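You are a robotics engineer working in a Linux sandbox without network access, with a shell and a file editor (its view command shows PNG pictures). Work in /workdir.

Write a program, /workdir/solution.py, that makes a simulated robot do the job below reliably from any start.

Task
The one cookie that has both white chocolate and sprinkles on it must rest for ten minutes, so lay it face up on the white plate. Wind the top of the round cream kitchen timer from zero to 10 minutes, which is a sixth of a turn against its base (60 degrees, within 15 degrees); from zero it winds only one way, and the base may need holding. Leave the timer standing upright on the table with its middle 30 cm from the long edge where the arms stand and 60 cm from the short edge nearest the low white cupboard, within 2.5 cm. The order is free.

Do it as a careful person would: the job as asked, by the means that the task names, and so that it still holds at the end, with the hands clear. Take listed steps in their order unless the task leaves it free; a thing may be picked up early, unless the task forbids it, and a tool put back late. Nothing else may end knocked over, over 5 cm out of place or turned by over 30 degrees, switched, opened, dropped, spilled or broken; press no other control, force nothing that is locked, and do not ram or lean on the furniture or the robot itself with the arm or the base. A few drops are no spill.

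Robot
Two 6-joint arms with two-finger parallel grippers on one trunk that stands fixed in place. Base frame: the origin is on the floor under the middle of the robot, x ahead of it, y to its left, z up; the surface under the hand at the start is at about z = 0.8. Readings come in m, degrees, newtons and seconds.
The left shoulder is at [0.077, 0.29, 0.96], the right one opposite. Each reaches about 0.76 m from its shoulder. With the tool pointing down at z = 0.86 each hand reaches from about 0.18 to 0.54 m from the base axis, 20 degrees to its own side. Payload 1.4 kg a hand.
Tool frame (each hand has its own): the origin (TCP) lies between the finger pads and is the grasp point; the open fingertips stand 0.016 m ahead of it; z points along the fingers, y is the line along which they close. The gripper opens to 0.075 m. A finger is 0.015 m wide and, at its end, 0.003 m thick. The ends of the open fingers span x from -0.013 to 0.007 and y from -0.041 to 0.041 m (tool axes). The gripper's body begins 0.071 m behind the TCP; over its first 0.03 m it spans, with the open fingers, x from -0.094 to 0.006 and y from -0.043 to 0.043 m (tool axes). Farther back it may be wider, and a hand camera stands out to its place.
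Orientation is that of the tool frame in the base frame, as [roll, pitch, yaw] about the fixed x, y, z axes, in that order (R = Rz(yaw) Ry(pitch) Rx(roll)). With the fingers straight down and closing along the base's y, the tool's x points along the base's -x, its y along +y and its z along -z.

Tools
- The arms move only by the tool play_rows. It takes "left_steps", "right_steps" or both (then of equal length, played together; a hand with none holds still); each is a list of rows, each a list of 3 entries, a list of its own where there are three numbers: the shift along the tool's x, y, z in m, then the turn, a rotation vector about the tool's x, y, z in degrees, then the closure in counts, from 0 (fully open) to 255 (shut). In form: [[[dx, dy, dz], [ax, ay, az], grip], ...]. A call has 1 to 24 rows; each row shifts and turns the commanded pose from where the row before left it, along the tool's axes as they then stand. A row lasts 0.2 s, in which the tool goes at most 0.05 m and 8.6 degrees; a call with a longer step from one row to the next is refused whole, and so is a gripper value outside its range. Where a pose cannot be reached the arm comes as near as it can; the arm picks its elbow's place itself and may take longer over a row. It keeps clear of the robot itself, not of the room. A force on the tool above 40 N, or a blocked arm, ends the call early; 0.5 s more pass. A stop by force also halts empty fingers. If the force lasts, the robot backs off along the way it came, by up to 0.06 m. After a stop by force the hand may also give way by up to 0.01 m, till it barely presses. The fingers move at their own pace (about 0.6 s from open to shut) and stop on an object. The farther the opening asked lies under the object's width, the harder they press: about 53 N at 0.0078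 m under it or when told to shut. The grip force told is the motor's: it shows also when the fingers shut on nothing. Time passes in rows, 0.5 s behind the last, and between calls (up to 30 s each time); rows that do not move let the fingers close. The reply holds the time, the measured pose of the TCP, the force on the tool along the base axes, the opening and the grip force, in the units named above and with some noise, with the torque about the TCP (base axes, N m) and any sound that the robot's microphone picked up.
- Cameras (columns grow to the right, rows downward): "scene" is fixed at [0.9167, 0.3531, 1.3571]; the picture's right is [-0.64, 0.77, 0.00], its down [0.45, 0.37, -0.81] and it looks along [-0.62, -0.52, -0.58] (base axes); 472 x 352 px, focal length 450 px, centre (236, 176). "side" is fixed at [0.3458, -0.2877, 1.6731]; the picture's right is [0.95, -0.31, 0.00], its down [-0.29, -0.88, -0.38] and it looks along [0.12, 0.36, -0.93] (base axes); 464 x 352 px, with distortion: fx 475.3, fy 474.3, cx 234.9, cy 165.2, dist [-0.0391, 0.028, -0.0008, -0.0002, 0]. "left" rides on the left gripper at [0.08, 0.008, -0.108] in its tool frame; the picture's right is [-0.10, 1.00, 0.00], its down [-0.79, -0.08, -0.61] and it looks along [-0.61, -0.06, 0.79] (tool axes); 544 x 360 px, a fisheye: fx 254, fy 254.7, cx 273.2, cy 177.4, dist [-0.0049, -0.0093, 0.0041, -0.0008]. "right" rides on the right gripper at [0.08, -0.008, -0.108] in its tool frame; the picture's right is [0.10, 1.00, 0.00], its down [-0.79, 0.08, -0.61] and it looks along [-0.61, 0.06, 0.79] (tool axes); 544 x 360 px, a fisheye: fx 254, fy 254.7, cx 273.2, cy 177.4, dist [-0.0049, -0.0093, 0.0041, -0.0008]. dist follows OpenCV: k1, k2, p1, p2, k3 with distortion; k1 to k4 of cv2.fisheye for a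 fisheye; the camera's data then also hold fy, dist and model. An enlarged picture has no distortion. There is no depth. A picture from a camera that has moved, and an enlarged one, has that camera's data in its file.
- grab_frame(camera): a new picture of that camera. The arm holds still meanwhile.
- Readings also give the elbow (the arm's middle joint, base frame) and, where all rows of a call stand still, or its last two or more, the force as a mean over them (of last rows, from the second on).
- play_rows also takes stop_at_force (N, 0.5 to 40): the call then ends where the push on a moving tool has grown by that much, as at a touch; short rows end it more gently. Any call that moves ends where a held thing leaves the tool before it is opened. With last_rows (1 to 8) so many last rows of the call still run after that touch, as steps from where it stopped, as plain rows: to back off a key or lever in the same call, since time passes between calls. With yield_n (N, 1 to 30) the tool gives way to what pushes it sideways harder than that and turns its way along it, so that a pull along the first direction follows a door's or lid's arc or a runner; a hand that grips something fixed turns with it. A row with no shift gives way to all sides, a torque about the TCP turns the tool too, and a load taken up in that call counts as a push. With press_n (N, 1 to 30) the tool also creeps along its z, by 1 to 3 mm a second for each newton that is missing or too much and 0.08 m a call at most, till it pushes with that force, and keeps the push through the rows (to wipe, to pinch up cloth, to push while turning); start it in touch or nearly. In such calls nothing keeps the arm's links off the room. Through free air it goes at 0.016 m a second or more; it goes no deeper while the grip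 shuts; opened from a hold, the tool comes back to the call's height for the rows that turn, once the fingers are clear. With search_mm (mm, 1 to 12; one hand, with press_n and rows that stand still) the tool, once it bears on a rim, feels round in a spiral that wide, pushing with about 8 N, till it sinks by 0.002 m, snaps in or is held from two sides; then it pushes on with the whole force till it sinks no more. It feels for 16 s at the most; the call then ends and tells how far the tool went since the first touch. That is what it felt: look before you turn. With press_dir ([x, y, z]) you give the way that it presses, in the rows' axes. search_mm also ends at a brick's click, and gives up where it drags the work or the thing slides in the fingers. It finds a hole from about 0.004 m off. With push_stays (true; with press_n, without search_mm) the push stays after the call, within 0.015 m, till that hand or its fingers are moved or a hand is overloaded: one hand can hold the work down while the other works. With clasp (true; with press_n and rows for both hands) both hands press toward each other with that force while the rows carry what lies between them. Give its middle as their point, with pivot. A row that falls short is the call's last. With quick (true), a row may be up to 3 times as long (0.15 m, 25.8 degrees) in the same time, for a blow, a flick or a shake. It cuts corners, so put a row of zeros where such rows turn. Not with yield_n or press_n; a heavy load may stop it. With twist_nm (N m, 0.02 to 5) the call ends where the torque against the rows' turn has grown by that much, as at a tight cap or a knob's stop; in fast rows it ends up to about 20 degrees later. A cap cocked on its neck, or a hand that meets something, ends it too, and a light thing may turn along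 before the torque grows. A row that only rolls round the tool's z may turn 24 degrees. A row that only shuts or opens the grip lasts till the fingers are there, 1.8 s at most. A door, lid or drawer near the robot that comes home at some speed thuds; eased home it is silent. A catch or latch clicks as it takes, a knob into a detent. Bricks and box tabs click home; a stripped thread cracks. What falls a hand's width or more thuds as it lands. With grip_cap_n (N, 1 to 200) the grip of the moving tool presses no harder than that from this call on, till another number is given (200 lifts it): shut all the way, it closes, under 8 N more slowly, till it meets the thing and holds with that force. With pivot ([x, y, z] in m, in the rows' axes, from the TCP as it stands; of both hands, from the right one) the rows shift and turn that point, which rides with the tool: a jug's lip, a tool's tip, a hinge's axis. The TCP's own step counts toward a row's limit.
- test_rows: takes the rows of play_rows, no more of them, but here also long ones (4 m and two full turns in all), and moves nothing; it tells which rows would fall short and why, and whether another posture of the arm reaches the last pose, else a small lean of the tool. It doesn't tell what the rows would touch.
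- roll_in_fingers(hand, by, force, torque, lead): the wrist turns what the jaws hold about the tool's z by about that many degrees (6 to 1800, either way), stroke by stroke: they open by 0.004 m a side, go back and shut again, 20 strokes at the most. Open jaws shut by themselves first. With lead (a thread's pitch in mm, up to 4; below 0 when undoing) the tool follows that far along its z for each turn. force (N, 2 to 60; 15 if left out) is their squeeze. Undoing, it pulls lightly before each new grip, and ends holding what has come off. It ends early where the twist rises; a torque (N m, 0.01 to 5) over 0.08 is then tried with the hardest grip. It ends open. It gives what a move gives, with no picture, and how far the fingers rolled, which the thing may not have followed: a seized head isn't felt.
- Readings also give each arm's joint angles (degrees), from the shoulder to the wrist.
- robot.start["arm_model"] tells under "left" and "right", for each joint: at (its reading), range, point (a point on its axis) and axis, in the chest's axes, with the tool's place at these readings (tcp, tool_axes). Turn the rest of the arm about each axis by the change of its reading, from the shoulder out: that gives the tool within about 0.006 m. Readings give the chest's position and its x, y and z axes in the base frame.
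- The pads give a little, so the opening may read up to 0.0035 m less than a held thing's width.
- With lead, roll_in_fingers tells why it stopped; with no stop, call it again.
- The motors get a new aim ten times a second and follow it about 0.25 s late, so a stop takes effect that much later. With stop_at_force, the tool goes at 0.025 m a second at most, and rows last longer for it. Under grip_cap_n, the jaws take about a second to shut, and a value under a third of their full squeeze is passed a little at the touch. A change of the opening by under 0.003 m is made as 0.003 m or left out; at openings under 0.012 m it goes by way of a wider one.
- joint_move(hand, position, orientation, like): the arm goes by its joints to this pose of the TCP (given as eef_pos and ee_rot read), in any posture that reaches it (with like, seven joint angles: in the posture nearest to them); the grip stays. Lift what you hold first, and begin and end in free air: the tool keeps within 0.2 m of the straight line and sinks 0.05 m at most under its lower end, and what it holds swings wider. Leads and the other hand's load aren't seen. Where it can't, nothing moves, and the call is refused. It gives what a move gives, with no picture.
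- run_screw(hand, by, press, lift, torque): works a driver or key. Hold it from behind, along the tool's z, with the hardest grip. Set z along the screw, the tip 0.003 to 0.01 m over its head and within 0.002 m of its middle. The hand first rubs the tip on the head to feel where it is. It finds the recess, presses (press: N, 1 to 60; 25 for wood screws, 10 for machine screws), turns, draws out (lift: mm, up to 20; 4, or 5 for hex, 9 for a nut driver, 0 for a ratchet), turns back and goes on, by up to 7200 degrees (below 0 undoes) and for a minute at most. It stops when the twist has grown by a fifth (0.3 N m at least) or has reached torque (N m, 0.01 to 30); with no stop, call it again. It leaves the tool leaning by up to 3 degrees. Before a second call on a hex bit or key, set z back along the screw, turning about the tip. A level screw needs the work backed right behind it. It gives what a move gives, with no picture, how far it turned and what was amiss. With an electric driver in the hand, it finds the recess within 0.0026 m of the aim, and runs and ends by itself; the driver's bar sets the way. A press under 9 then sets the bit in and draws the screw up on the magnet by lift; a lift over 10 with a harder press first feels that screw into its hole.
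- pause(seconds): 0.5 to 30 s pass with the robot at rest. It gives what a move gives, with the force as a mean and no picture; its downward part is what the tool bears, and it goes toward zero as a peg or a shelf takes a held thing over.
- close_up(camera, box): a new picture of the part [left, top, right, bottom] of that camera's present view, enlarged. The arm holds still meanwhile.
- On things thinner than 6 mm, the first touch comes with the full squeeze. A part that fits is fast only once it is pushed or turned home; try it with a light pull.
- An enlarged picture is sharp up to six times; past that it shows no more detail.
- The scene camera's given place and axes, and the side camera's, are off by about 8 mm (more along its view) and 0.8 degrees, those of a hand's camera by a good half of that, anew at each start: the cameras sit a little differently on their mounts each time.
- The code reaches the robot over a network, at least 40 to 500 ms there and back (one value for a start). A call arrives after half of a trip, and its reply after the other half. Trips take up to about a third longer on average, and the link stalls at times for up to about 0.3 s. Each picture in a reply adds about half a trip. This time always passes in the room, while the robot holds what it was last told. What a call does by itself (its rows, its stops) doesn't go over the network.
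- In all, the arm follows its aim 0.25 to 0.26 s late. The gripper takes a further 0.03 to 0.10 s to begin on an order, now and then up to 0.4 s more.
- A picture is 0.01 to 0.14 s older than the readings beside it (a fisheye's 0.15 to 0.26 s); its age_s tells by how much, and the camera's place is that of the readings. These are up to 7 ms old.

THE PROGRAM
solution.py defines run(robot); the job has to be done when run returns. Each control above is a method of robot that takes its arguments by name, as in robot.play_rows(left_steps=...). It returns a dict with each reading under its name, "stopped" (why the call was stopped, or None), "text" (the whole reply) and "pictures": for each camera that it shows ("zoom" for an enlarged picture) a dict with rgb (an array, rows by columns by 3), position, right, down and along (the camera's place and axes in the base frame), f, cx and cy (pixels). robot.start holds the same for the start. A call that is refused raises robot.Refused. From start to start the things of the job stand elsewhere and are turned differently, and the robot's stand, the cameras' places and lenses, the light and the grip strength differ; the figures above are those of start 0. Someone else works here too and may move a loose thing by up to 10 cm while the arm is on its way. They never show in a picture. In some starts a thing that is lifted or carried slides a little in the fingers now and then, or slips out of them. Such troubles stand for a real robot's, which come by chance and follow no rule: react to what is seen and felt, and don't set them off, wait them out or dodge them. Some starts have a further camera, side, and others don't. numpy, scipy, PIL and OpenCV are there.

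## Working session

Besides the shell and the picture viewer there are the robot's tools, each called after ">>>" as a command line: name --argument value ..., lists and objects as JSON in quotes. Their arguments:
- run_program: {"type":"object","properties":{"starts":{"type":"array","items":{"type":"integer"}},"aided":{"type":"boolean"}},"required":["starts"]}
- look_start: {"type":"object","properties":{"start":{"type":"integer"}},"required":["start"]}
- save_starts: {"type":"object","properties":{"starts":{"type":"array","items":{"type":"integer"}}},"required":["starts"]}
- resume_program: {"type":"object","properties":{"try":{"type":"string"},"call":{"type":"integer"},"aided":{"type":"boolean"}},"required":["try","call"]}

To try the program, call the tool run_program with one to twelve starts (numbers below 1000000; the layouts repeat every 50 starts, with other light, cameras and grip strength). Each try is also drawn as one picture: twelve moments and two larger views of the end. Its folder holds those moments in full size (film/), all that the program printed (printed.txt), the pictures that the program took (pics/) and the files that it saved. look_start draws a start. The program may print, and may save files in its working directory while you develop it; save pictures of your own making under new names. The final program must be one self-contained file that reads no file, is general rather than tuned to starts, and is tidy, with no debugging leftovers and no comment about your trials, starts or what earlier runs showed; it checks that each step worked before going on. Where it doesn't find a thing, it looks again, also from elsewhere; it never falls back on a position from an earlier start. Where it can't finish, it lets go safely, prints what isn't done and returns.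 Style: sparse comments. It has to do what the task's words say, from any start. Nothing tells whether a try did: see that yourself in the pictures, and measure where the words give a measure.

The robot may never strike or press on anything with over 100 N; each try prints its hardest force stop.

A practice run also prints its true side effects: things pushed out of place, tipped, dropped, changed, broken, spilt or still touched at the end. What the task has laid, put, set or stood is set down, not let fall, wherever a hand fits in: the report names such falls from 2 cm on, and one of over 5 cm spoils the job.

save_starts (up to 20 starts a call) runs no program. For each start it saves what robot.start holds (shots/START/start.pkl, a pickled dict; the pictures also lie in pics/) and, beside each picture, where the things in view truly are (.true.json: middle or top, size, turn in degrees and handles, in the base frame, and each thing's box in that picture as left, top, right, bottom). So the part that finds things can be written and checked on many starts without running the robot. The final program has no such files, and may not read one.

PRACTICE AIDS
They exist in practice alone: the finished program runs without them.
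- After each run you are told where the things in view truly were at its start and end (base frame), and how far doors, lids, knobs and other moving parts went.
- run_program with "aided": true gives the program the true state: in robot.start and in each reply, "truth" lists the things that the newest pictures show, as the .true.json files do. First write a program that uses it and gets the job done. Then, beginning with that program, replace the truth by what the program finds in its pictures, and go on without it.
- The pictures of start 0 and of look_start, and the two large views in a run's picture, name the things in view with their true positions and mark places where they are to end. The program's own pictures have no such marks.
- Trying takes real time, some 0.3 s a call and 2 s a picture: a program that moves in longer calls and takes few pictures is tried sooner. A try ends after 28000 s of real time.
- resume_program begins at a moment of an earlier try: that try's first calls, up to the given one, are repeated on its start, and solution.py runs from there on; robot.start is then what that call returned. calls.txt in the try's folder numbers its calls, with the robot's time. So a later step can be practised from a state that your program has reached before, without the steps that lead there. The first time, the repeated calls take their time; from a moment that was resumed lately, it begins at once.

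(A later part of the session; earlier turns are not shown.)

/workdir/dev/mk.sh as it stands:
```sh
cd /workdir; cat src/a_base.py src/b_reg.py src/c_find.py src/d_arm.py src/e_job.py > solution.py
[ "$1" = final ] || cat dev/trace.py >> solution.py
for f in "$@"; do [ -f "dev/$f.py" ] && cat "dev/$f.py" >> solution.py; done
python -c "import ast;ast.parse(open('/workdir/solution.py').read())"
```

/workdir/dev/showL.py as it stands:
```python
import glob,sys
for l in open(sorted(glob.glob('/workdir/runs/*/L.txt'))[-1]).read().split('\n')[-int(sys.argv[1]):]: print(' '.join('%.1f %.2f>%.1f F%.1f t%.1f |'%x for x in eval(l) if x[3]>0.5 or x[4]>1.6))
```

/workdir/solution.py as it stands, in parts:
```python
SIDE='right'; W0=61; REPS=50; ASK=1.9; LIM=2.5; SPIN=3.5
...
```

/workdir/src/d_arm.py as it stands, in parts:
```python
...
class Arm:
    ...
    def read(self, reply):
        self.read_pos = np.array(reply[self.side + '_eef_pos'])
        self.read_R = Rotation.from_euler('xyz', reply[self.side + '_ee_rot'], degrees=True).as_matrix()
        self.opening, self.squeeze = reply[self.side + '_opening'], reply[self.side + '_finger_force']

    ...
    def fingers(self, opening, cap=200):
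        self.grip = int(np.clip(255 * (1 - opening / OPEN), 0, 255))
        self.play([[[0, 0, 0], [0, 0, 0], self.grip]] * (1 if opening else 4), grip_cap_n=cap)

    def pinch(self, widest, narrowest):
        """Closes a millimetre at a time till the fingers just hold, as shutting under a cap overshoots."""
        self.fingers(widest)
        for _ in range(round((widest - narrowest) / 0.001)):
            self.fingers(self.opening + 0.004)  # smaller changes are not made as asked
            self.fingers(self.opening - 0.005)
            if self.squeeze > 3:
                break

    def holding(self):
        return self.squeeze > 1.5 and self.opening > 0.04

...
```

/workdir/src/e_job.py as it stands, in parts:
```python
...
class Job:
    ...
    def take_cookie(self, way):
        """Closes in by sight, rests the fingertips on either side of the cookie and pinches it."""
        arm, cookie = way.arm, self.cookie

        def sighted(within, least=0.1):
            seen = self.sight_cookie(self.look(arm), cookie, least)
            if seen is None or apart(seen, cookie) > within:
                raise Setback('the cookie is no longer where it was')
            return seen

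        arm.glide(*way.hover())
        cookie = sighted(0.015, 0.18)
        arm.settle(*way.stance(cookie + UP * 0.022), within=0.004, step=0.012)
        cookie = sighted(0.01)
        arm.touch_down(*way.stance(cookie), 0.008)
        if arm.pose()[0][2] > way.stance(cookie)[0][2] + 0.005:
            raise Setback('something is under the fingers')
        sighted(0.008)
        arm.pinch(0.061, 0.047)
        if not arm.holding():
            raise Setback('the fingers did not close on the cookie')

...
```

```bash
cd /workdir && head -c 600 solution.py; echo; ls runs | tail -12; cat runs/039_start5/L.txt | head -30 | cut -c1-420; cat runs/039_start5/printed.txt | tail -5
```

```text
SIDE='right'; W0=61; REPS=50; ASK=1.9; LIM=2.5; SPIN=3.5
import collections, math, random
import numpy as np
from scipy.spatial.transform import Rotation
def run(robot):
    last = [robot.start]
    def play(rows, **k):
        r = robot.play_rows(**{SIDE + '_steps': rows}, **k); last[0] = r
        if r.get('heard') or r['stopped']: print('HEARD', rows[-1], r.get('heard'), r['stopped'], L[-1][-3:]); raise SystemExit
        return r
    def rows(gs, d=(0,0,0), **k): return play([[list(d), [0, 0, 0], g] for g in gs], **k)
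    o = lambda r: r[SIDE + '_opening'] * 1000
    F = lambda r: r[SIDE +
031_start5
031_start6
031_start7
031_start8
032_start5
033_start5
034_start5
035_start5
036_start5
037_start5
038_start5
039_start5
[(57.8, 58.82, 58.0, 0.0, 1.3), (56.9, 57.94, 56.8, 0.1, 1.4), (55.8, 56.76, 55.7, 0.1, 0.8), (54.7, 55.88, 54.6, 0.2, 0.8), (53.6, 54.71, 53.5, 0.1, 1.4), (52.7, 53.82, 55.7, 0.1, 0.8), (54.4, 55.59, 54.6, 0.1, 1.3), (53.6, 54.71, 53.5, 0.1, 1.4), (52.4, 53.53, 52.4, 0.2, 0.8), (51.3, 52.35, 51.8, 3.5, 1.3)]
[(55.8, 56.76, 56.0, 0.1, 1.4), (54.7, 55.88, 54.9, 0.2, 0.8), (53.8, 55.0, 53.8, 0.0, 1.4), (52.7, 53.82, 52.9, 0.1, 0.8), (51.9, 52.94, 52.1, 2.0, 1.4), (51.0, 52.06, 51.8, 5.0, 1.3)]
[(55.8, 56.76, 55.7, 0.0, 0.8), (54.7, 55.88, 54.9, 0.1, 1.4), (53.8, 55.0, 53.8, 0.4, 1.3), (53.0, 54.12, 56.0, 0.1, 0.8), (55.0, 56.18, 58.0, 0.3, 0.8), (56.9, 57.94, 56.8, 0.1, 1.4), (55.5, 56.47, 55.7, 0.0, 1.3), (54.7, 55.88, 57.7, 0.0, 0.8), (56.6, 57.65, 56.6, 0.1, 1.3), (55.5, 56.47, 55.7, 0.1, 1.4), (54.7, 55.88, 57.7, 0.1, 0.8), (56.4, 57.65, 56.6, 0.0, 1.4)]
[(62.5, 63.53, 62.4, 0.1, 1.4), (61.4, 62.65, 61.3, 0.1, 0.8), (60.3, 61.47, 60.5, 0.0, 1.4), (59.4, 60.59, 62.4, 0.3, 0.8), (61.4, 62.65, 64.4, 0.0, 0.8), (63.4, 64.41, 63.3, 0.1, 1.4), (62.2, 63.24, 62.2, 0.0, 1.4), (61.1, 62.06, 61.3, 0.1, 1.4), (60.3, 61.47, 63.3, 0.0, 0.8), (62.0, 63.24, 62.2, 0.0, 1.3), (61.1, 62.06, 61.0, 0.1, 1.3), (60.0, 61.18, 63.0, 0.1, 0.8)]
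[(64.8, 65.88, 65.0, 0.1, 0.8), (63.9, 65.0, 63.8, 0.0, 1.4), (62.8, 63.82, 62.7, 0.0, 1.1), (61.7, 62.94, 64.7, 0.1, 0.9), (63.6, 64.71, 63.6, 0.1, 0.8), (62.5, 63.53, 62.7, 0.1, 1.4), (61.4, 62.65, 61.6, 0.0, 0.9), (60.6, 61.76, 63.6, 0.0, 0.8), (62.5, 63.53, 62.4, 0.1, 1.4), (61.4, 62.65, 64.4, 0.0, 0.8), (63.4, 64.41, 63.3, 0.2, 1.4), (62.2, 63.24, 62.2, 0.1, 0.8)]
[(68.1, 69.12, 68.0, 0.0, 1.3), (66.7, 67.94, 66.9, 0.0, 1.3), (65.6, 66.76, 65.5, 0.0, 1.0), (64.5, 65.59, 64.4, 0.0, 1.4), (63.4, 64.41, 63.3, 0.0, 0.8), (62.2, 63.24, 62.2, 0.2, 1.4), (61.1, 62.06, 61.0, 0.0, 0.8), (60.0, 61.18, 63.0, 0.1, 0.9), (62.0, 63.24, 64.7, 0.0, 0.8), (63.6, 64.71, 63.8, 0.0, 1.4), (62.8, 63.82, 62.7, 0.1, 0.8), (61.7, 62.94, 64.7, 0.1, 0.9)]
[(66.4, 67.65, 69.4, 0.0, 0.8), (68.4, 69.41, 68.3, 0.0, 0.8), (67.3, 68.53, 70.3, 0.2, 0.8)]
67 6 hold [(0, 4), (4, 1), (5, 1)] [(0, 4), (4, 1), (5, 1)] [51.8, 60.8]
```

```bash
cd /workdir && cat src/a_base.py src/c_find.py; cat dev/trace.py
```

```text
"""Lays the sprinkled cookie on the plate, stands the timer at its place and winds it to ten minutes."""
import collections
import contextlib
import copy
import itertools
import math

import cv2
import numpy as np
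from scipy.optimize import least_squares, minimize
from scipy.spatial.transform import Rotation

UP = np.array([0.0, 0.0, 1.0])
TABLE_Z = 0.8
CELL = 0.0015


def unit(v):
    return v / np.linalg.norm(v, axis=-1, keepdims=True)


def turn(rotvec):
    return Rotation.from_rotvec(rotvec).as_matrix()


def rotvec(R):
    return Rotation.from_matrix(R).as_rotvec()


def wrap(degrees):
    return (degrees + 180) % 360 - 180


def toward(degrees):
    a = np.radians(degrees)
    return np.stack([np.cos(a), np.sin(a), np.zeros_like(a)], -1)


def azimuth(v):
    return np.degrees(np.arctan2(v[..., 1], v[..., 0]))


def apart(a, b):
    return np.linalg.norm((a - b)[..., :2], axis=-1)


def blur(image, sigma):
    return cv2.GaussianBlur(image, (0, 0), sigma)


def grid(x0, x1, y0, y1, step, z):
    x, y = np.meshgrid(np.arange(x0, x1, step), np.arange(y0, y1, step), indexing='ij')
    return np.stack([x, y, np.full_like(x, z)], -1)


def tool_axes(heading, tilt):
    """Fingers closing level, leaning from straight down toward the heading (degrees)."""
    return Rotation.from_euler('yz', [-tilt, heading], degrees=True).as_matrix() @ np.diag([-1.0, 1.0, -1.0])


class View:
    """A picture with its camera. `clear` is 1 where the robot does not hide the room."""

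    def __init__(self, pic, camera):
        self.camera, self.rgb = camera, pic['rgb']
        self.clear = np.ones(self.rgb.shape[:2], np.float32)
        self.pos = np.array(pic['position'], float)
        self.pivot = self.pos
        u, _, vt = np.linalg.svd(np.array([pic['right'], pic['down'], pic['along']], float).T)
        self.R = self.given_R = u @ vt
        self.f = np.array([pic['f'], pic.get('fy', pic['f'])], float)
        self.centre = np.array([pic['cx'], pic['cy']]) - 0.5
        self.model = pic.get('model')
        self.dist = np.array(pic.get('dist', []), float)

    def moved(self, error):
        """The view turned by error[:3] about its pivot and shifted by error[3:]."""
        view, Q = copy.copy(self), turn(error[:3])
        view.R, view.pivot = Q @ self.R, self.pivot + error[3:]
        view.pos = view.pivot + Q @ (self.pos - self.pivot)
        return view

    def project(self, points):
        q = (points - self.pos) @ self.R
        r = np.maximum(np.hypot(q[..., 0], q[..., 1]), 1e-9)
        angle = np.arctan2(r, q[..., 2])
        if self.model == 'fisheye':
            ok, out = angle < 1.1, angle * np.polyval(np.r_[self.dist[::-1], 1], angle ** 2)
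        else:
            ok, out = angle < 0.9, np.tan(np.minimum(angle, 0.9))
            if self.model:
                out = out * np.polyval(np.r_[self.dist[[4, 1, 0]], 1], out ** 2)
        return np.where(ok[..., None], q[..., :2] * (out / r)[..., None] * self.f + self.centre, -1e4)

    def sample(self, points, image):
        """The image's values at these points of the room, and how far each is in clear view."""
        px = self.project(points).astype(np.float32)
        flat = px.reshape(-1, px.shape[-2], 2)
        values = cv2.remap(image, flat, None, cv2.INTER_LINEAR, borderMode=cv2.BORDER_REPLICATE)
        seen = cv2.remap(self.clear, flat, None, cv2.INTER_LINEAR) > 0.99
        return values.reshape(px.shape[:-1] + image.shape[2:]), seen.reshape(px.shape[:-1])

    def land(self, rays):
        """Where rays, given in the camera's axes, meet the table."""
        d = rays @ self.R.T
        return self.pos + d * ((TABLE_Z - self.pos[2]) / np.minimum(d[:, 2], -1e-3))[:, None]

    def blurriness(self, points):
        """The length of a pixel on a level surface at these points."""
        ray = points - self.pos
        return (ray ** 2).sum(-1) / (abs(ray[..., 2]) * self.f[0] + 1e-6)


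def logs(view):
    return np.log(view.rgb.astype(np.float32) + 12)


def paleness(view):
    """High on white and cream things, low on the wood, and much the same in light and shade."""
    return logs(view) @ np.float32([-1, 0, 1])


def pinkness(view):
    return logs(view) @ np.float32([1, -2, 1])


def colour_steps(views, outward, span, depths):
    """For lines across the way outward (degrees), at these depths: how much the colour changes all along each."""
    line = np.arange(*span, 0.004)[:, None] * toward(outward + 90) + TABLE_Z * UP
    points = line + depths[:, None, None] * toward(outward)
    steps = []
    for view in views:
        colour, seen = view.sample(points, logs(view))
        seen &= view.blurriness(points) < 0.005
        change = colour[4:] - colour[:-4]
        step = 2 * (change[..., 2] - change[..., 0]) + abs(change[..., 1])
        steps.append(np.ma.array(step, mask=~(seen[4:] & seen[:-4])))
    steps = np.ma.hstack(steps)
    return np.pad(np.where(steps.count(1) > 60, np.ma.median(steps, 1).filled(0), 0), 2)


def table_corner(views):
    """Where the long edge at the arms meets the short edge to their right, and the table's turn."""
    sides = (180, (-0.35, 0.35), np.arange(-0.42, -0.11, CELL)), (270, (0.32, 0.75), np.arange(0.25, 0.62, CELL))
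    trials = {slant: [colour_steps(views, outward + slant, *rest) for outward, *rest in sides]
              for slant in np.arange(-3, 3.1, 0.5)}
    slant = max(trials, key=lambda slant: sum(steps.max() for steps in trials[slant]))
    corner = TABLE_Z * UP
    for (outward, _, depths), steps in zip(sides, trials[slant]):
        first = np.argmax(steps > 0.2)
        if steps[first] <= 0.2:
            return None
        corner = corner + toward(outward + slant) * depths[first + steps[first:first + 4].argmax()]
    return corner, slant


def radii(reach, step):
    k = np.arange(-round(reach / step), round(reach / step) + 1) * step
    return np.meshgrid(k, k, indexing='ij')


def mean_under(values, seen, shape):
    """The mean of the seen values under this shape about each cell; nan where too little is seen."""
    shape = shape.astype(np.float32) / shape.sum()
    share = cv2.filter2D(seen.astype(np.float32), -1, shape, borderType=cv2.BORDER_CONSTANT)
    total = cv2.filter2D(values * seen, -1, shape, borderType=cv2.BORDER_CONSTANT)
    return np.where(share > 0.5, total / np.maximum(share, 0.5), np.nan)


def peaks(score, points, least, gap):
    score, found = np.nan_to_num(score, nan=-9.0), []
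    while score.max() > least and len(found) < 10:
        point = points.reshape(-1, 3)[score.argmax()]
        found.append(np.r_[point[:2], TABLE_Z])
        score[apart(points, point) < gap] = -9
    return found


def pale_discs(view, area, radius, height, least):
    """Places where a disc of this size, at this height, is paler than all that lies round it."""
    step = radius / 14
    points = grid(*area, step, TABLE_Z + height)
    pale, seen = view.sample(points, paleness(view))
    x, y = radii(radius * 1.4, step)
    r, angle = np.hypot(x, y) / radius, np.degrees(np.arctan2(y, x))
    steps = []
    for way in range(0, 360, 45):
        sector = abs(wrap(angle - way)) < 30
        steps.append(mean_under(pale, seen, sector & (r > 0.6) & (r < 0.98))
                     - mean_under(pale, seen, sector & (r > 1.02) & (r < 1.4)))
    steps = np.sort(np.nan_to_num(steps), 0)
    return peaks(steps[1:6].mean(0), points, least, radius)


def scale_print():
    """The dial's scale, unrolled: rows of 0.5 mm from the top down, a column to each degree."""
    fine = np.zeros((200, 1440), np.float32)

    def row(height):
        return round((SCALE_TOP - height) * 1e4)

    fine[row(0.035):row(0.0338)] = 0.7
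    for minute in range(60):
        fine[row(0.039 if minute % 5 else 0.0428):row(0.035), 24 * minute + 58 - 1440:][:, :4] = 0.7
    for minute in (0, 10, 20, 40, 50):
        text = cv2.putText(np.zeros((80, 140), np.uint8), str(minute), (10, 65), cv2.FONT_HERSHEY_SIMPLEX, 2, 255, 9)
        x, y, w, h = cv2.boundingRect(text)
        half = 15 * len(str(minute))
        glyphs = cv2.resize(text[y:y + h, x:x + w], (2 * half, 52), interpolation=cv2.INTER_AREA)
        fine[row(0.0489):row(0.0437), 24 * minute + 60 - half:][:, :2 * half] = glyphs / 255
    fine = np.roll(fine, -58, 1)
    return blur(np.tile(cv2.resize(fine, (360, 40), interpolation=cv2.INTER_AREA), 2), 0.6)[:, :480]


TIMER_RADIUS = 0.031
SCALE_TOP = 0.051
SCALE = scale_print()


def ink(view, point):
    """How much darker than its surroundings each pixel is, at the size of print on a thing at this point."""
    per_mm = view.f[0] * 0.001 / np.linalg.norm(point - view.pos)
    grey = blur(view.rgb.astype(np.float32).mean(-1), 0.25 * per_mm)
    size = 2 * round(1.5 * per_mm) + 1
    paper = cv2.morphologyEx(grey, cv2.MORPH_CLOSE, cv2.getStructuringElement(cv2.MORPH_ELLIPSE, (size, size)))
    return np.sqrt(np.clip(1 - grey / (paper + 1), 0.01, 0.5))


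def unroll(view, image, foot, angles, heights):
    return view.sample(foot + TIMER_RADIUS * toward(angles) + UP * heights[:, None, None], image)[0]


def slide(scale, strip):
    return cv2.matchTemplate(scale, strip, cv2.TM_CCOEFF_NORMED)[0] * (strip.std() > 0.01)


def upright(strip):
    """The ticks and numerals alone, as any dark rim looks like the line under them."""
    return strip - strip.mean(1, keepdims=True)


def fit_timer(view, guess, height_doubt):
    """Lays the printed scale on the picture. Gives the likeness and the middle of the timer's foot."""
    marks = ink(view, guess)
    angles = azimuth(view.pos - guess) + np.arange(-52, 53)

    def strip(foot, play=0):
        return unroll(view, marks, foot, angles, SCALE_TOP - 0.0005 * (np.arange(-play, 40 + play) + 0.5))

    def cost(foot):
        return 0.01 * ((foot[2] - TABLE_Z) / height_doubt) ** 2 - slide(SCALE, strip(foot)).max()

    def polish(foot):
        ray = unit(foot + UP * 0.04 - view.pos)
        foot = min((foot + ray * k for k in np.arange(-0.07, 0.07, 0.003)), key=cost)
        simplex = foot + np.array([0 * UP, ray * 0.003, across * 0.002, UP * 0.0005])
        foot = minimize(cost, foot, method='Nelder-Mead', options=dict(initial_simplex=simplex, xatol=2e-4, fatol=1e-3)).x
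        return np.minimum(slide(SCALE, strip(foot)), slide(upright(SCALE), upright(strip(foot)))).max(), foot

    across, play, trials = unit(np.cross(guess - view.pos, UP)), 56, []
    for side in np.arange(-0.014, 0.0141, 0.002):
        tall = strip(guess + across * side, play)
        scores = np.array([slide(SCALE, tall[k:k + 40]).max() for k in range(2 * play + 1)])
        for _ in range(2):
            k = scores.argmax()
            trials.append((scores[k], guess + across * side + UP * 0.0005 * (play - k)))
            scores[max(k - 12, 0):k + 12] = 0
    trials.sort(key=lambda trial: -trial[0])
    return max((polish(foot) for _, foot in trials[:4]), key=lambda fit: fit[0])


def zero_likeness(view, foot):
    """For each whole degree of bearing, how well the numerals fit with their zero there."""
    first = round(azimuth(view.pos - foot)) - 60
    strip = unroll(view, ink(view, foot), foot, first + np.arange(121), SCALE_TOP - 0.0005 * (np.arange(30) + 0.5))
    return slide(SCALE[:30], strip)[(first - np.arange(360)) % 360]


def find_mark(view, foot):
    """The bearing of the red mark on the timer's base, if this picture shows it."""
    angles = azimuth(view.pos - foot) + np.arange(-70, 71)
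    red = unroll(view, logs(view) @ np.float32([1, -1, 0]), foot, angles, np.arange(0.026, 0.0315, 0.0005))
    red = np.median(red, 0)
    stripe = red[6:-6] - np.maximum(red[:-12], red[12:])
    if stripe.max() > 0.2:
        near = slice(max(stripe.argmax() - 4, 0), stripe.argmax() + 5)
        return wrap(np.average(angles[6:-6][near], weights=stripe[near].clip(0)))
    return None


def cookie_scores(view, area, step, floor):
    """For each place: how plainly it shows a round rim, a chocolate half, and sprinkles on that half."""
    points = grid(*area, step, floor + 0.002)
    colour, seen = view.sample(points, logs(view))
    colour = blur(colour, 0.0007 / step)
    slope = np.sqrt(sum((np.gradient(colour, step * 1000, axis=k) ** 2).sum(-1) for k in (0, 1)))
    edge = np.tanh(slope / 0.08)
    x, y = radii(0.05, step)
    ray = points.mean((0, 1)) - view.pos
    forward = unit(ray[:2])
    stretch = 1 + min(0.12 * np.linalg.norm(ray[:2]) / abs(ray[2]), 0.35)
    r = np.hypot((x * forward[0] + y * forward[1]) / stretch, x * forward[1] - y * forward[0])
    rim = mean_under(edge, seen, abs(r - 0.0245) < 0.003) - mean_under(edge, seen, abs(r - 0.032) < 0.003)
    pale, seen = view.sample(points + UP * 0.0055, paleness(view))
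    pink, _ = view.sample(points + UP * 0.0065, pinkness(view))
    specks = np.sqrt(cv2.cornerMinEigenVal(view.sample(points + UP * 0.0065, logs(view)[..., 1])[0], 3).clip(0))
    topping, out = np.full(rim.shape, -9.0), np.hypot(x, y)

    def excess(values, here, there):
        return mean_under(values, seen, here) - mean_under(values, seen, there)

    for way in toward(np.arange(0, 360, 30)):
        ahead = x * way[0] + y * way[1]
        heap = np.hypot(x - 0.014 * way[0], y - 0.014 * way[1]) < 0.007
        bare, dipped = (out < 0.021) & (ahead < -0.002), (out < 0.022) & (ahead > 0.007) & ~heap
        beside = (abs(out - 0.037) < 0.005) & (ahead < 0)
        signs = (excess(pale, dipped, bare), 1.5 * excess(pink, heap, dipped), 6 * excess(specks, heap, bare),
                 2 * excess(pale, beside, bare) + 0.16)
        topping = np.fmax(topping, np.min(signs, 0))
    return points, rim, topping


import pickle, time, functools, traceback
LOG, LINES = [], []
class Rec:
    def __init__(self, robot):
        self._r = robot; self.start = robot.start; self.Refused = robot.Refused; self.t = 0; LOG.append(('start', {}, robot.start))
    def __getattr__(self, name):
        f = getattr(self._r, name)
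        def g(**kw):
            r = f(**kw); LOG.append((name, kw, r)); CLOCK[0] = r.get('time_s', CLOCK[0])
            if r.get('heard'): LINES.append('HEARD %s' % r['heard']); print('heard', r['heard'], len(LOG) - 1)
            return r
        return g
CLOCK = [0]; DEPTH = [0]; VIEWS = {}
def _s(x):
    if isinstance(x, View): return 'V%d' % _keep(x)
    if isinstance(x, Arm): return x.side
    if isinstance(x, Way): return 'W(%s c%.1f %s h%.0f t%.0f)' % (x.arm.side, x.cost, _s(x.spot), x.heading, x.tilt)
    if isinstance(x, np.ndarray) and x.shape == (3, 3): return 'R(h%.1f t%.1f r%.1f)' % (azimuth(x[:, 1]) - 90, math.degrees(math.acos(-x[2, 2])), math.degrees(math.asin(x[2, 1])))
    if isinstance(x, np.ndarray): return str((x * 1000).round(1).tolist()) if x.size < 7 else 'arr'
    if isinstance(x, (float, np.floating)): return '%.3f' % x
    if isinstance(x, (list, tuple)): return '(' + ' '.join(_s(y) for y in x[:6]) + ')'
    return 'f' if callable(x) else str(x)
def _keep(v):
    VIEWS.setdefault(id(v), (len(VIEWS), v)); return VIEWS[id(v)][0]
def _trace(owner, name, post=None):
    f = owner[name] if isinstance(owner, dict) else getattr(owner, name)
    @functools.wraps(f)
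    def g(*a, **k):
        at = len(LINES); LINES.append('%3d %5.1f %s%s(%s)' % (len(LOG), CLOCK[0], '  ' * DEPTH[0], name, ', '.join(_s(x) for x in a if not isinstance(x, Job)))); DEPTH[0] += 1
        try:
            r = f(*a, **k); LINES[at] += ('' if r is None else ' -> ' + _s(r)) + (' ' + post(*a) if post else ''); return r
        except Exception as e:
            LINES[at] += ' !! %r' % e; raise
        finally: DEPTH[0] -= 1
    if isinstance(owner, dict): owner[name] = g
    else: setattr(owner, name, g)
_pose = lambda a, *_: '@ %s o%.1f/%.1f f%s' % (_s(a.pose()), a.opening * 1000, a.squeeze, LOG[-1][2].get(a.side + '_wrist_force'))
for _n in ('move', 'fingers'): _trace(Arm, _n, _pose)
for _n in ('settle', 'glide', 'touch_down', 'park', 'pinch'): _trace(Arm, _n)
_trace(Arm, 'find_mount', lambda a, v: _s(a.mount))
_trace(Job, 'survey', lambda j: 'goal %s offs %s' % (_s(j.goal), [np.degrees(a.offsets).round(1).tolist() for a in j.arms]))
_trace(Job, 'read_dial', lambda j: 'zero %s wound %s' % (j.zero, j.wound))
_trace(Job, 'look', lambda j, a: 'err ' + _s(a.error()[3:]) + ' rest ' + _s(a.rest[3:]) + ' n%d' % len(a.samples))
for _n in ('sight_timer', 'find_timer', 'find_plate', 'sight_cookie', 'find_cookie', 'find_things', 'take_cookie', 'take_timer', 'carry_timer', 'lay_cookie', 'twist_dial', 'wind'): _trace(Job, _n)
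for _n in ('fit_timer', 'find_mark'): _trace(globals(), _n)
_run = run
def run(robot):
    try: _run(Rec(robot))
    finally:
        open('trace.txt', 'w').write('\n'.join(LINES) + '\n')
        pickle.dump(LOG, open('log.pkl', 'wb')); pickle.dump({k: v.__dict__ for k, v in VIEWS.values()}, open('views.pkl', 'wb'))
```

```bash
cd /workdir && cat > dev/x7.py <<'EOF'
import collections, math, random
import numpy as np
from scipy.spatial.transform import Rotation
def run(robot):
    last = [robot.start]
    def play(rows, **k):
        r = robot.play_rows(**{SIDE + '_steps': rows}, **k); last[0] = r
        if r.get('heard') or r['stopped']: print('HEARD', rows[-1], r.get('heard'), r['stopped'], L[-1][-3:]); raise SystemExit
        return r
    def rows(gs, d=(0,0,0), **k): return play([[list(d), [0, 0, 0], g] for g in gs], **k)
    o = lambda r: r[SIDE + '_opening'] * 1000
    F = lambda r: r[SIDE + '_finger_force']
    cnt = lambda w: max(0, int(255 * (1 - w / 75)))
    L = []; H = []
    try:
        r = rows([cnt(W0)], grip_cap_n=200); first = cnt(W0)
        for n in range(REPS):
            L.append([])
            for g in range(first, first + 50, STEP):
                rows([g - 12, g]); t = last[0]['time_s']; w = o(last[0])
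                r = rows([g + ASK])
                L[-1].append((round(w - 3, 1), round(75 - (g + ASK) * 75 / 255, 2), round(o(r), 1), F(r), round(r['time_s'] - t, 1)))
                if F(r) > LIM: break
            f = F(r); r = rows([g + ASK] * 3, (0.00001, 0, 0))
            H.append((f, F(r), o(r)))
            first = g - random.randint(6, 9)
            g = cnt(o(r) + 7); r = rows([g])
            R = Rotation.from_euler('xyz', r[SIDE + '_ee_rot'], degrees=True).as_matrix()
            a = (1 if (n + 4) // 8 % 2 == 0 else -1) * SPIN
            r = play([[[0, 0, 0], (R[2] * a / 2).tolist(), g]] * 2, pivot=[0.002, 0, 0.009])
    except (SystemExit, robot.Refused): pass
    print(sum(map(len, L)), len(H), 'hold', sorted(collections.Counter(round(h[0]) for h in H).items()), sorted(collections.Counter(round(h[1]) for h in H).items()), [round(h[2],1) for h in H][::3])
    open('L.txt', 'w').write('\n'.join(map(repr, L)))
EOF
(echo "SIDE='right'; W0=61; REPS=50; ASK=8; STEP=2; LIM=2.5; SPIN=3.5"; cat dev/x7.py) > solution.py; grep -n "^10[0-4]" runs/013_start0/calls.txt | cut -c1-200
```

```text
100:100 158.3 s play_rows
101:101 159.5 s play_rows
102:102 160.8 s play_rows
103:103 162.0 s play_rows
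104:104 163.2 s play_rows
```

>>> resume_program --try "031_start5" --call 101

```text
start 5: the program ran to its end; ended at 1204 s after 817 calls; force stops 0; side effects: none; picture: runs/040_start5/film.png
truly, at the start (base frame, m): sprinkled dipped cookie middle [0.506, -0.206, 0.804], turned 90.0 degrees; side plate middle [0.68, -0.14, 0.81], turned -90.0 degrees; dial middle [0.679, 0.004, 0.848], turned to 0.0 degrees (shut 0.0, open 355.0); kitchen timer middle [0.679, 0.004, 0.817], turned -113.0 degrees; pine work table top [0.82, 0.35, 0.8], turned -90.0 degrees; bent silver twist tie middle [0.477, -0.287, 0.801]
truly, at the end (base frame, m): sprinkled dipped cookie middle [0.541, -0.206, 0.804], turned 67.0 degrees; side plate middle [0.68, -0.14, 0.81], turned -90.0 degrees; dial middle [0.584, 0.17, 0.848], turned to 1.0 degrees (shut 0.0, open 355.0); kitchen timer middle [0.584, 0.17, 0.817], turned -101.0 degrees; pine work table top [0.82, 0.35, 0.8], turned -90.0 degrees; bent silver twist tie middle [0.477, -0.287, 0.801]; gold twist tie middle [0.63, -0.236, 0.801]; pink twist tie middle [0.63, -0.257, 0.801]; cream gift card middle [0.63, -0.325, 0.8], turned -4.0 degrees; pen middle [0.65, -0.4, 0.805], turned -2.0 degrees; pink gift card middle [0.82, -0.305, 0.8], turned -86.0 degrees; gift box middle [0.875, -0.13, 0.816], turned -94.0 degrees; box lid middle [0.875, -0.13, 0.832], turned -94.0 degrees; standing clear gift bag middle [0.855, 0.02, 0.85]
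truly, parts that move: dial turns from 0 (shut) to 355 (open) degrees: 0 at the start, 0 to 1 on the way, 1 at the end
333 50 hold [(0, 4), (3, 13), (4, 22), (5, 5), (7, 1), (46, 5)] [(0, 4), (2, 3), (3, 11), (4, 20), (5, 6), (6, 1), (46, 5)] [51.8, 52.9, 51.8, 52.6, 52.9, 52.6, 52.1, 52.1, 51.8, 52.1, 51.8, 52.1, 52.4, 51.2, 25.2, 0.0, 0.0]
```

```bash
cd /workdir && python dev/showL.py 50 | cut -c1-260; cat runs/040_start5/printed.txt | tail -3 | cut -c1-300
```

```text
51.9 52.35>52.1 F2.2 t1.4 | 50.8 51.76>51.8 F6.8 t0.8 |
51.9 52.65>52.1 F1.7 t1.3 | 51.0 52.06>51.8 F4.5 t0.8 |
51.9 52.65>52.4 F3.2 t1.3 |
52.4 53.24>52.9 F2.7 t1.4 |
53.0 53.82>53.2 F1.6 t1.3 | 52.2 53.24>52.9 F3.9 t1.3 |
51.9 52.65>52.4 F3.9 t0.8 |
51.0 52.06>51.8 F4.7 t0.8 |
51.6 52.35>52.1 F3.5 t0.8 |
52.7 53.82>52.9 F1.3 t1.4 | 51.9 52.65>52.4 F3.8 t1.3 |
53.0 54.12>53.2 F0.6 t1.3 | 52.2 52.94>52.6 F3.8 t0.8 |
52.7 53.53>52.9 F3.4 t0.8 |
53.0 54.12>53.2 F0.7 t0.9 | 52.2 52.94>52.9 F3.9 t1.4 |
53.0 53.82>53.2 F2.2 t0.8 | 52.2 53.24>52.9 F4.1 t1.3 |
52.7 53.53>53.2 F1.7 t1.3 | 51.9 52.94>52.9 F5.3 t1.3 |
52.7 53.82>53.2 F2.3 t1.3 | 53.0 53.24>53.2 F1.1 t1.3 | 52.2 52.65>52.9 F3.7 t1.4 |
52.7 53.53>52.9 F2.4 t0.8 | 51.9 52.94>52.6 F4.2 t1.4 |
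52.4 53.53>52.6 F0.6 t1.3 | 52.7 52.94>52.6 F0.6 t1.3 | 51.6 52.35>52.1 F2.8 t0.8 |
51.9 52.94>52.1 F0.9 t0.8 | 51.3 51.76>51.8 F4.0 t1.3 |
51.9 52.94>52.4 F2.1 t1.4 | 51.3 52.35>52.1 F4.9 t1.3 |
52.2 53.24>52.4 F1.8 t1.4 | 51.6 52.65>52.4 F4.5 t1.4 |
53.3 54.12>53.5 F0.6 t0.8 | 52.4 53.53>52.9 F2.9 t1.4 |
51.6 52.65>52.1 F3.6 t0.8 |
51.9 52.94>52.1 F1.2 t1.3 | 51.9 52.35>52.1 F1.2 t0.8 | 51.0 51.76>51.8 F4.5 t1.3 |
51.6 52.65>52.1 F2.7 t1.3 |
52.4 53.53>52.9 F1.7 t0.8 | 52.7 52.94>52.9 F1.2 t1.4 | 51.9 52.35>52.1 F2.2 t1.3 | 51.0 51.76>51.8 F5.2 t1.4 |
51.6 52.65>52.1 F2.4 t1.4 | 50.8 52.06>51.8 F5.3 t1.3 |
52.7 53.53>52.6 F0.8 t0.9 | 51.6 52.35>52.1 F3.2 t1.3 |
52.2 53.24>52.4 F1.7 t1.3 | 51.6 52.65>52.1 F4.3 t0.8 |
52.2 53.24>52.4 F2.6 t1.3 |
52.4 53.53>52.6 F1.3 t0.8 | 52.7 52.94>52.6 F0.7 t1.4 | 51.6 52.35>52.4 F2.9 t1.3 |
52.2 52.94>52.4 F1.5 t0.8 | 51.3 52.35>52.1 F3.8 t1.4 |
51.9 52.94>52.1 F1.2 t1.3 | 51.3 51.76>51.8 F4.3 t1.3 |
51.9 52.94>52.1 F1.6 t0.8 | 52.2 52.35>52.4 F1.2 t1.4 | 51.3 51.76>52.1 F4.4 t0.8 |
51.9 52.65>52.1 F2.6 t1.3 |
51.9 52.94>52.4 F1.7 t0.9 | 51.3 52.35>52.1 F4.3 t1.3 |
51.9 52.65>52.4 F1.7 t0.9 | 51.3 52.06>51.8 F4.5 t1.3 |
53.0 53.82>52.9 F0.7 t0.8 | 51.9 52.65>52.4 F2.9 t1.4 |
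51.3 52.35>51.8 F3.1 t1.4 |
50.8 52.06>51.5 F4.0 t1.3 |
50.8 51.47>51.2 F3.1 t1.3 |
50.8 51.47>51.0 F2.3 t0.8 | 49.9 50.88>50.7 F3.6 t0.9 |
50.5 51.47>51.0 F2.1 t0.8 | 41.2 42.06>41.2 F0.6 t1.4 | 40.4 41.47>40.6 F1.8 t0.8 |
32.3 33.24>32.5 F0.7 t0.8 | 31.2 32.06>31.4 F1.0 t1.3 | 30.3 31.47>30.5 F0.6 t0.8 | 26.1 27.35>26.3 F1.0 t1.3 |
21.9 22.65>22.1 F0.7 t0.8 | 21.1 21.47>21.0 F0.8 t0.8 | 20.0 20.29>20.2 F0.6 t0.8 | 18.0 19.12>18.2 F0.6 t0.8 | 15.5 16.18>15.4 F0.6 t1.4 |
12.4 13.24>12.6 F0.6 t1.3 | 4.6 5.59>5.0 F0.6 t1.3 |
0.1 1.18>0.0 F46.2 t1.4 |
0.6 0.88>0.0 F46.2 t1.3 |
-0.2 1.18>0.0 F45.6 t0.8 |
2.3 2.94>2.8 F0.1 t1.8 | 0.9 1.18>0.0 F45.7 t1.4 |
1.2 1.47>1.4 F0.1 t1.9 | -0.2 0.88>0.0 F45.9 t1.4 |
333 50 hold [(0, 4), (3, 13), (4, 22), (5, 5), (7, 1), (46, 5)] [(0, 4), (2, 3), (3, 11), (4, 20), (5, 6), (6, 1), (46, 5)] [51.8, 52.9, 51.8, 52.6, 52.9, 52.6, 52.1, 52.1, 51.8, 52.1, 51.8, 52.1, 52.4, 51.2, 25.2, 0.0, 0.0]
```

```bash
cd /workdir && grep -n "pinch\|fingers" runs/013_start0/trace.txt | sed -n 1,14p | cut -c1-170; (echo "SIDE='right'; W0=61; REPS=30; ASK=8; STEP=2; LIM=2.5; SPIN=3.5"; cat dev/x7.py) > solution.py
```

```text
111: 70 102.5 lay_cookie() !! Setback('the fingers did not close on the cookie')
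186:117 175.0 lay_cookie() !! Setback('the fingers did not close on the cookie')
218:136 207.5 lay_cookie() !! Setback('the fingers did not close on the cookie')
253:158 243.9 lay_cookie() !! Setback('the fingers did not close on the cookie')
287:179 278.8 lay_cookie() !! Setback('the fingers did not close on the cookie')
322:201 313.4 lay_cookie() !! Setback('the fingers did not close on the cookie')
355:221 343.5 lay_cookie() !! Setback('the fingers did not close on the cookie')
389:242 375.8 lay_cookie() !! Setback('the fingers did not close on the cookie')
422:262 405.3 lay_cookie() !! Setback('the fingers did not close on the cookie')
```

>>> resume_program --try "013_start0" --call 104

```text
start 0: the program ran to its end; ended at 919 s after 569 calls; force stops 0; side effects: none; picture: runs/041_start0/film.png
truly, at the start (base frame, m): sprinkled dipped cookie middle [0.39, -0.184, 0.804], turned -176.0 degrees; side plate middle [0.529, -0.103, 0.81], turned -87.0 degrees; dial middle [0.641, 0.067, 0.848], turned to 0.0 degrees (shut 0.0, open 355.0); kitchen timer middle [0.641, 0.067, 0.817], turned 165.0 degrees; pine work table top [0.77, 0.3, 0.8], turned -90.0 degrees; bent silver twist tie middle [0.427, -0.337, 0.801]; gold twist tie middle [0.58, -0.286, 0.801]; pink twist tie middle [0.58, -0.307, 0.801]; small steel spoon middle [0.656, 0.174, 0.805], turned -102.0 degrees; small glass bowl of sprinkles middle [0.613, 0.327, 0.815], turned -90.0 degrees; cream gift card middle [0.58, -0.375, 0.8], turned -4.0 degrees; near right dipped cookie middle [0.665, 0.26, 0.804], turned -90.0 degrees; sheet of baking paper middle [0.67, 0.294, 0.8], its own corners [[0.527, 0.373, 0.8], [0.528, 0.214, 0.8], [0.813, 0.215, 0.8], [0.812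, 0.374, 0.8]], 100% lying open
truly, at the end (base frame, m): sprinkled dipped cookie middle [0.424, -0.178, 0.804], turned 169.0 degrees; side plate middle [0.529, -0.103, 0.81], turned -87.0 degrees; dial middle [0.537, 0.107, 0.848], turned to 0.0 degrees (shut 0.0, open 355.0); kitchen timer middle [0.537, 0.107, 0.817], turned -162.0 degrees; pine work table top [0.77, 0.3, 0.8], turned -90.0 degrees; bent silver twist tie middle [0.427, -0.337, 0.801]; gold twist tie middle [0.58, -0.286, 0.801]; pink twist tie middle [0.58, -0.307, 0.801]; cream gift card middle [0.58, -0.375, 0.8], turned -4.0 degrees; pen middle [0.6, -0.45, 0.805], turned -2.0 degrees; pink gift card middle [0.77, -0.355, 0.8], turned -86.0 degrees; stirring spoon middle [0.525, 0.63, 0.807], turned -82.0 degrees; small glass bowl of sprinkles middle [0.613, 0.327, 0.815], turned -90.0 degrees; gift box middle [0.825, -0.18, 0.816], turned -94.0 degrees; box lid middle [0.825, -0.18, 0.832], turned -94.0 degrees
truly, parts that move: dial turns from 0 (shut) to 355 (open) degrees: 0 at the start, 0 to 0 on the way, 0 at the end
239 30 hold [(0, 4), (3, 4), (4, 5), (41, 16), (42, 1)] [(0, 4), (3, 3), (4, 6), (40, 2), (41, 15)] [56.2, 55.4, 55.0, 39.1, 3.8, 0.0, 0.0, 0.0, 0.0, 0.0]
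```

```bash
cd /workdir && python dev/showL.py 30 | head -12 | cut -c1-260; head -11 runs/041_start0/L.txt | tail -4 | cut -c1-700
```

```text
56.2 57.06>56.4 F0.7 t1.4 | 55.3 56.47>56.2 F4.3 t1.3 |
55.7 56.47>56.3 F2.9 t0.8 |
55.9 56.76>56.2 F1.2 t1.4 | 55.2 56.18>56.0 F4.5 t1.3 |
55.6 56.47>55.8 F1.5 t1.3 | 54.7 55.88>55.4 F4.4 t1.3 |
55.1 56.18>55.4 F1.8 t1.3 | 55.4 55.59>55.6 F1.1 t1.4 | 54.6 55.00>55.3 F3.9 t1.3 |
55.1 55.88>55.3 F0.8 t1.4 | 54.2 55.29>55.0 F4.0 t1.3 |
54.4 55.29>55.0 F3.3 t0.8 |
54.8 55.59>55.3 F2.7 t1.3 |
52.8 53.82>53.0 F1.0 t1.3 | 52.0 52.65>52.3 F0.8 t1.4 | 51.2 52.06>51.8 F2.7 t1.3 |
50.2 51.18>50.5 F1.6 t1.4 | 50.3 50.59>50.4 F0.6 t0.9 | 49.4 50.00>49.6 F0.8 t1.3 | 48.6 49.41>48.6 F0.6 t1.3 |


[(56.9, 57.94, 56.9, 0.2, 1.3), (56.9, 57.35, 56.9, 0.0, 1.3), (55.8, 56.76, 55.8, 0.1, 0.8), (55.8, 56.18, 55.8, 0.2, 1.4), (54.8, 55.59, 55.3, 2.7, 1.3)]
[(56.2, 57.94, 59.2, 0.0, 0.9), (56.2, 57.35, 56.2, 0.1, 0.8), (56.2, 56.76, 56.2, 0.0, 1.4), (55.3, 56.18, 55.3, 0.1, 1.3), (55.2, 55.59, 55.2, 0.1, 1.3), (54.1, 55.0, 54.1, 0.1, 0.9), (53.9, 54.41, 53.9, 0.1, 1.4), (52.8, 53.82, 53.0, 1.0, 1.3), (53.0, 53.24, 53.0, 0.2, 1.3), (52.0, 52.65, 52.3, 0.8, 1.4), (51.2, 52.06, 51.8, 2.7, 1.3)]
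[(52.6, 54.12, 55.6, 0.1, 0.8), (52.6, 53.53, 52.6, 0.0, 0.8), (52.6, 52.94, 52.6, 0.0, 1.4), (51.4, 52.35, 51.4, 0.4, 1.3), (51.4, 51.76, 51.4, 0.0, 1.3), (50.2, 51.18, 50.5, 1.6, 1.4), (50.3, 50.59, 50.4, 0.6, 0.9), (49.4, 50.0, 49.6, 0.8, 1.3), (48.6, 49.41, 48.6, 0.6, 1.3), (48.6, 48.82, 48.7, 0.1, 0.8), (47.6, 48.24, 47.6, 0.2, 1.3), (46.6, 47.65, 46.6, 0.2, 0.8), (46.4, 47.06, 46.6, 0.1, 1.4), (45.2, 46.47, 48.2, 0.0, 0.8), (45.2, 45.88, 45.4, 0.2, 0.8), (44.2, 45.29, 44.2, 0.2, 1.3), (44.0, 44.71, 44.2, 0.0, 0.8), (43.1, 44.12, 43.1, 0.0, 0.9), (43.0, 43.53, 43.0, 0.0, 0.8), (41.9, 42.94, 41.8, 0.1, 0.9), (41.6, 42.35, 41.6, 0.1, 1.4), (40.7, 41.76, 40.6, 0.0, 1.3), (40.4, 41.18, 40.4
[(43.1, 42.06, 42.0, 0.1, 1.0), (41.0, 41.47, 41.0, 0.0, 0.9), (40.3, 40.88, 40.3, 0.1, 1.3), (39.2, 40.29, 39.4, 0.0, 1.3), (39.1, 39.71, 39.1, 0.1, 1.4), (38.0, 39.12, 38.0, 0.4, 0.8), (38.0, 38.53, 38.0, 0.0, 1.4), (37.0, 37.94, 37.1, 0.3, 1.3), (37.1, 37.35, 37.1, 0.5, 1.3), (36.1, 36.76, 36.0, 0.1, 1.4), (36.0, 36.18, 35.9, 0.0, 1.3), (34.9, 35.59, 34.9, 0.0, 0.8), (34.0, 35.0, 33.8, 0.0, 1.3), (33.8, 34.41, 33.8, 0.0, 1.3), (33.6, 33.82, 33.6, 0.1, 0.8), (32.5, 33.24, 32.4, 0.1, 1.4), (32.4, 32.65, 32.4, 0.1, 0.8), (31.3, 32.06, 31.2, 0.0, 1.4), (31.2, 31.47, 31.2, 0.0, 0.8), (30.1, 30.88, 30.1, 0.0, 1.3), (30.0, 30.29, 29.9, 0.1, 0.8), (28.9, 29.71, 28.9, 0.0, 1.4), (28.8, 29.12, 28.8
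```

```bash
cd /workdir && python - <<'EOF'
p='src/d_arm.py'; s=open(p).read()
old=s[s.index("    def pinch(self"):s.index("    def holding(self)")]
new='''    def pinch(self, widest, narrowest):
        """Feels its way in by millimetres till the fingers just hold, as shutting under a cap overshoots."""
        for width in np.arange(widest, narrowest, -0.001):
            self.fingers(width + 0.007)
            self.fingers(width + 0.003)
            self.fingers(self.opening - 0.0023)  # made as 3 mm, so jaws that stop short don't bite again
            if self.squeeze > 2.5:
                break

'''
s=s.replace(old,new); open(p,'w').write(s)
p='src/e_job.py'; s=open(p).read()
s=s.replace("arm.pinch(0.061, 0.047)","arm.pinch(0.058, 0.047)")
open(p,'w').write(s)
EOF
sh dev/mk.sh
```

```text
(no output)
```

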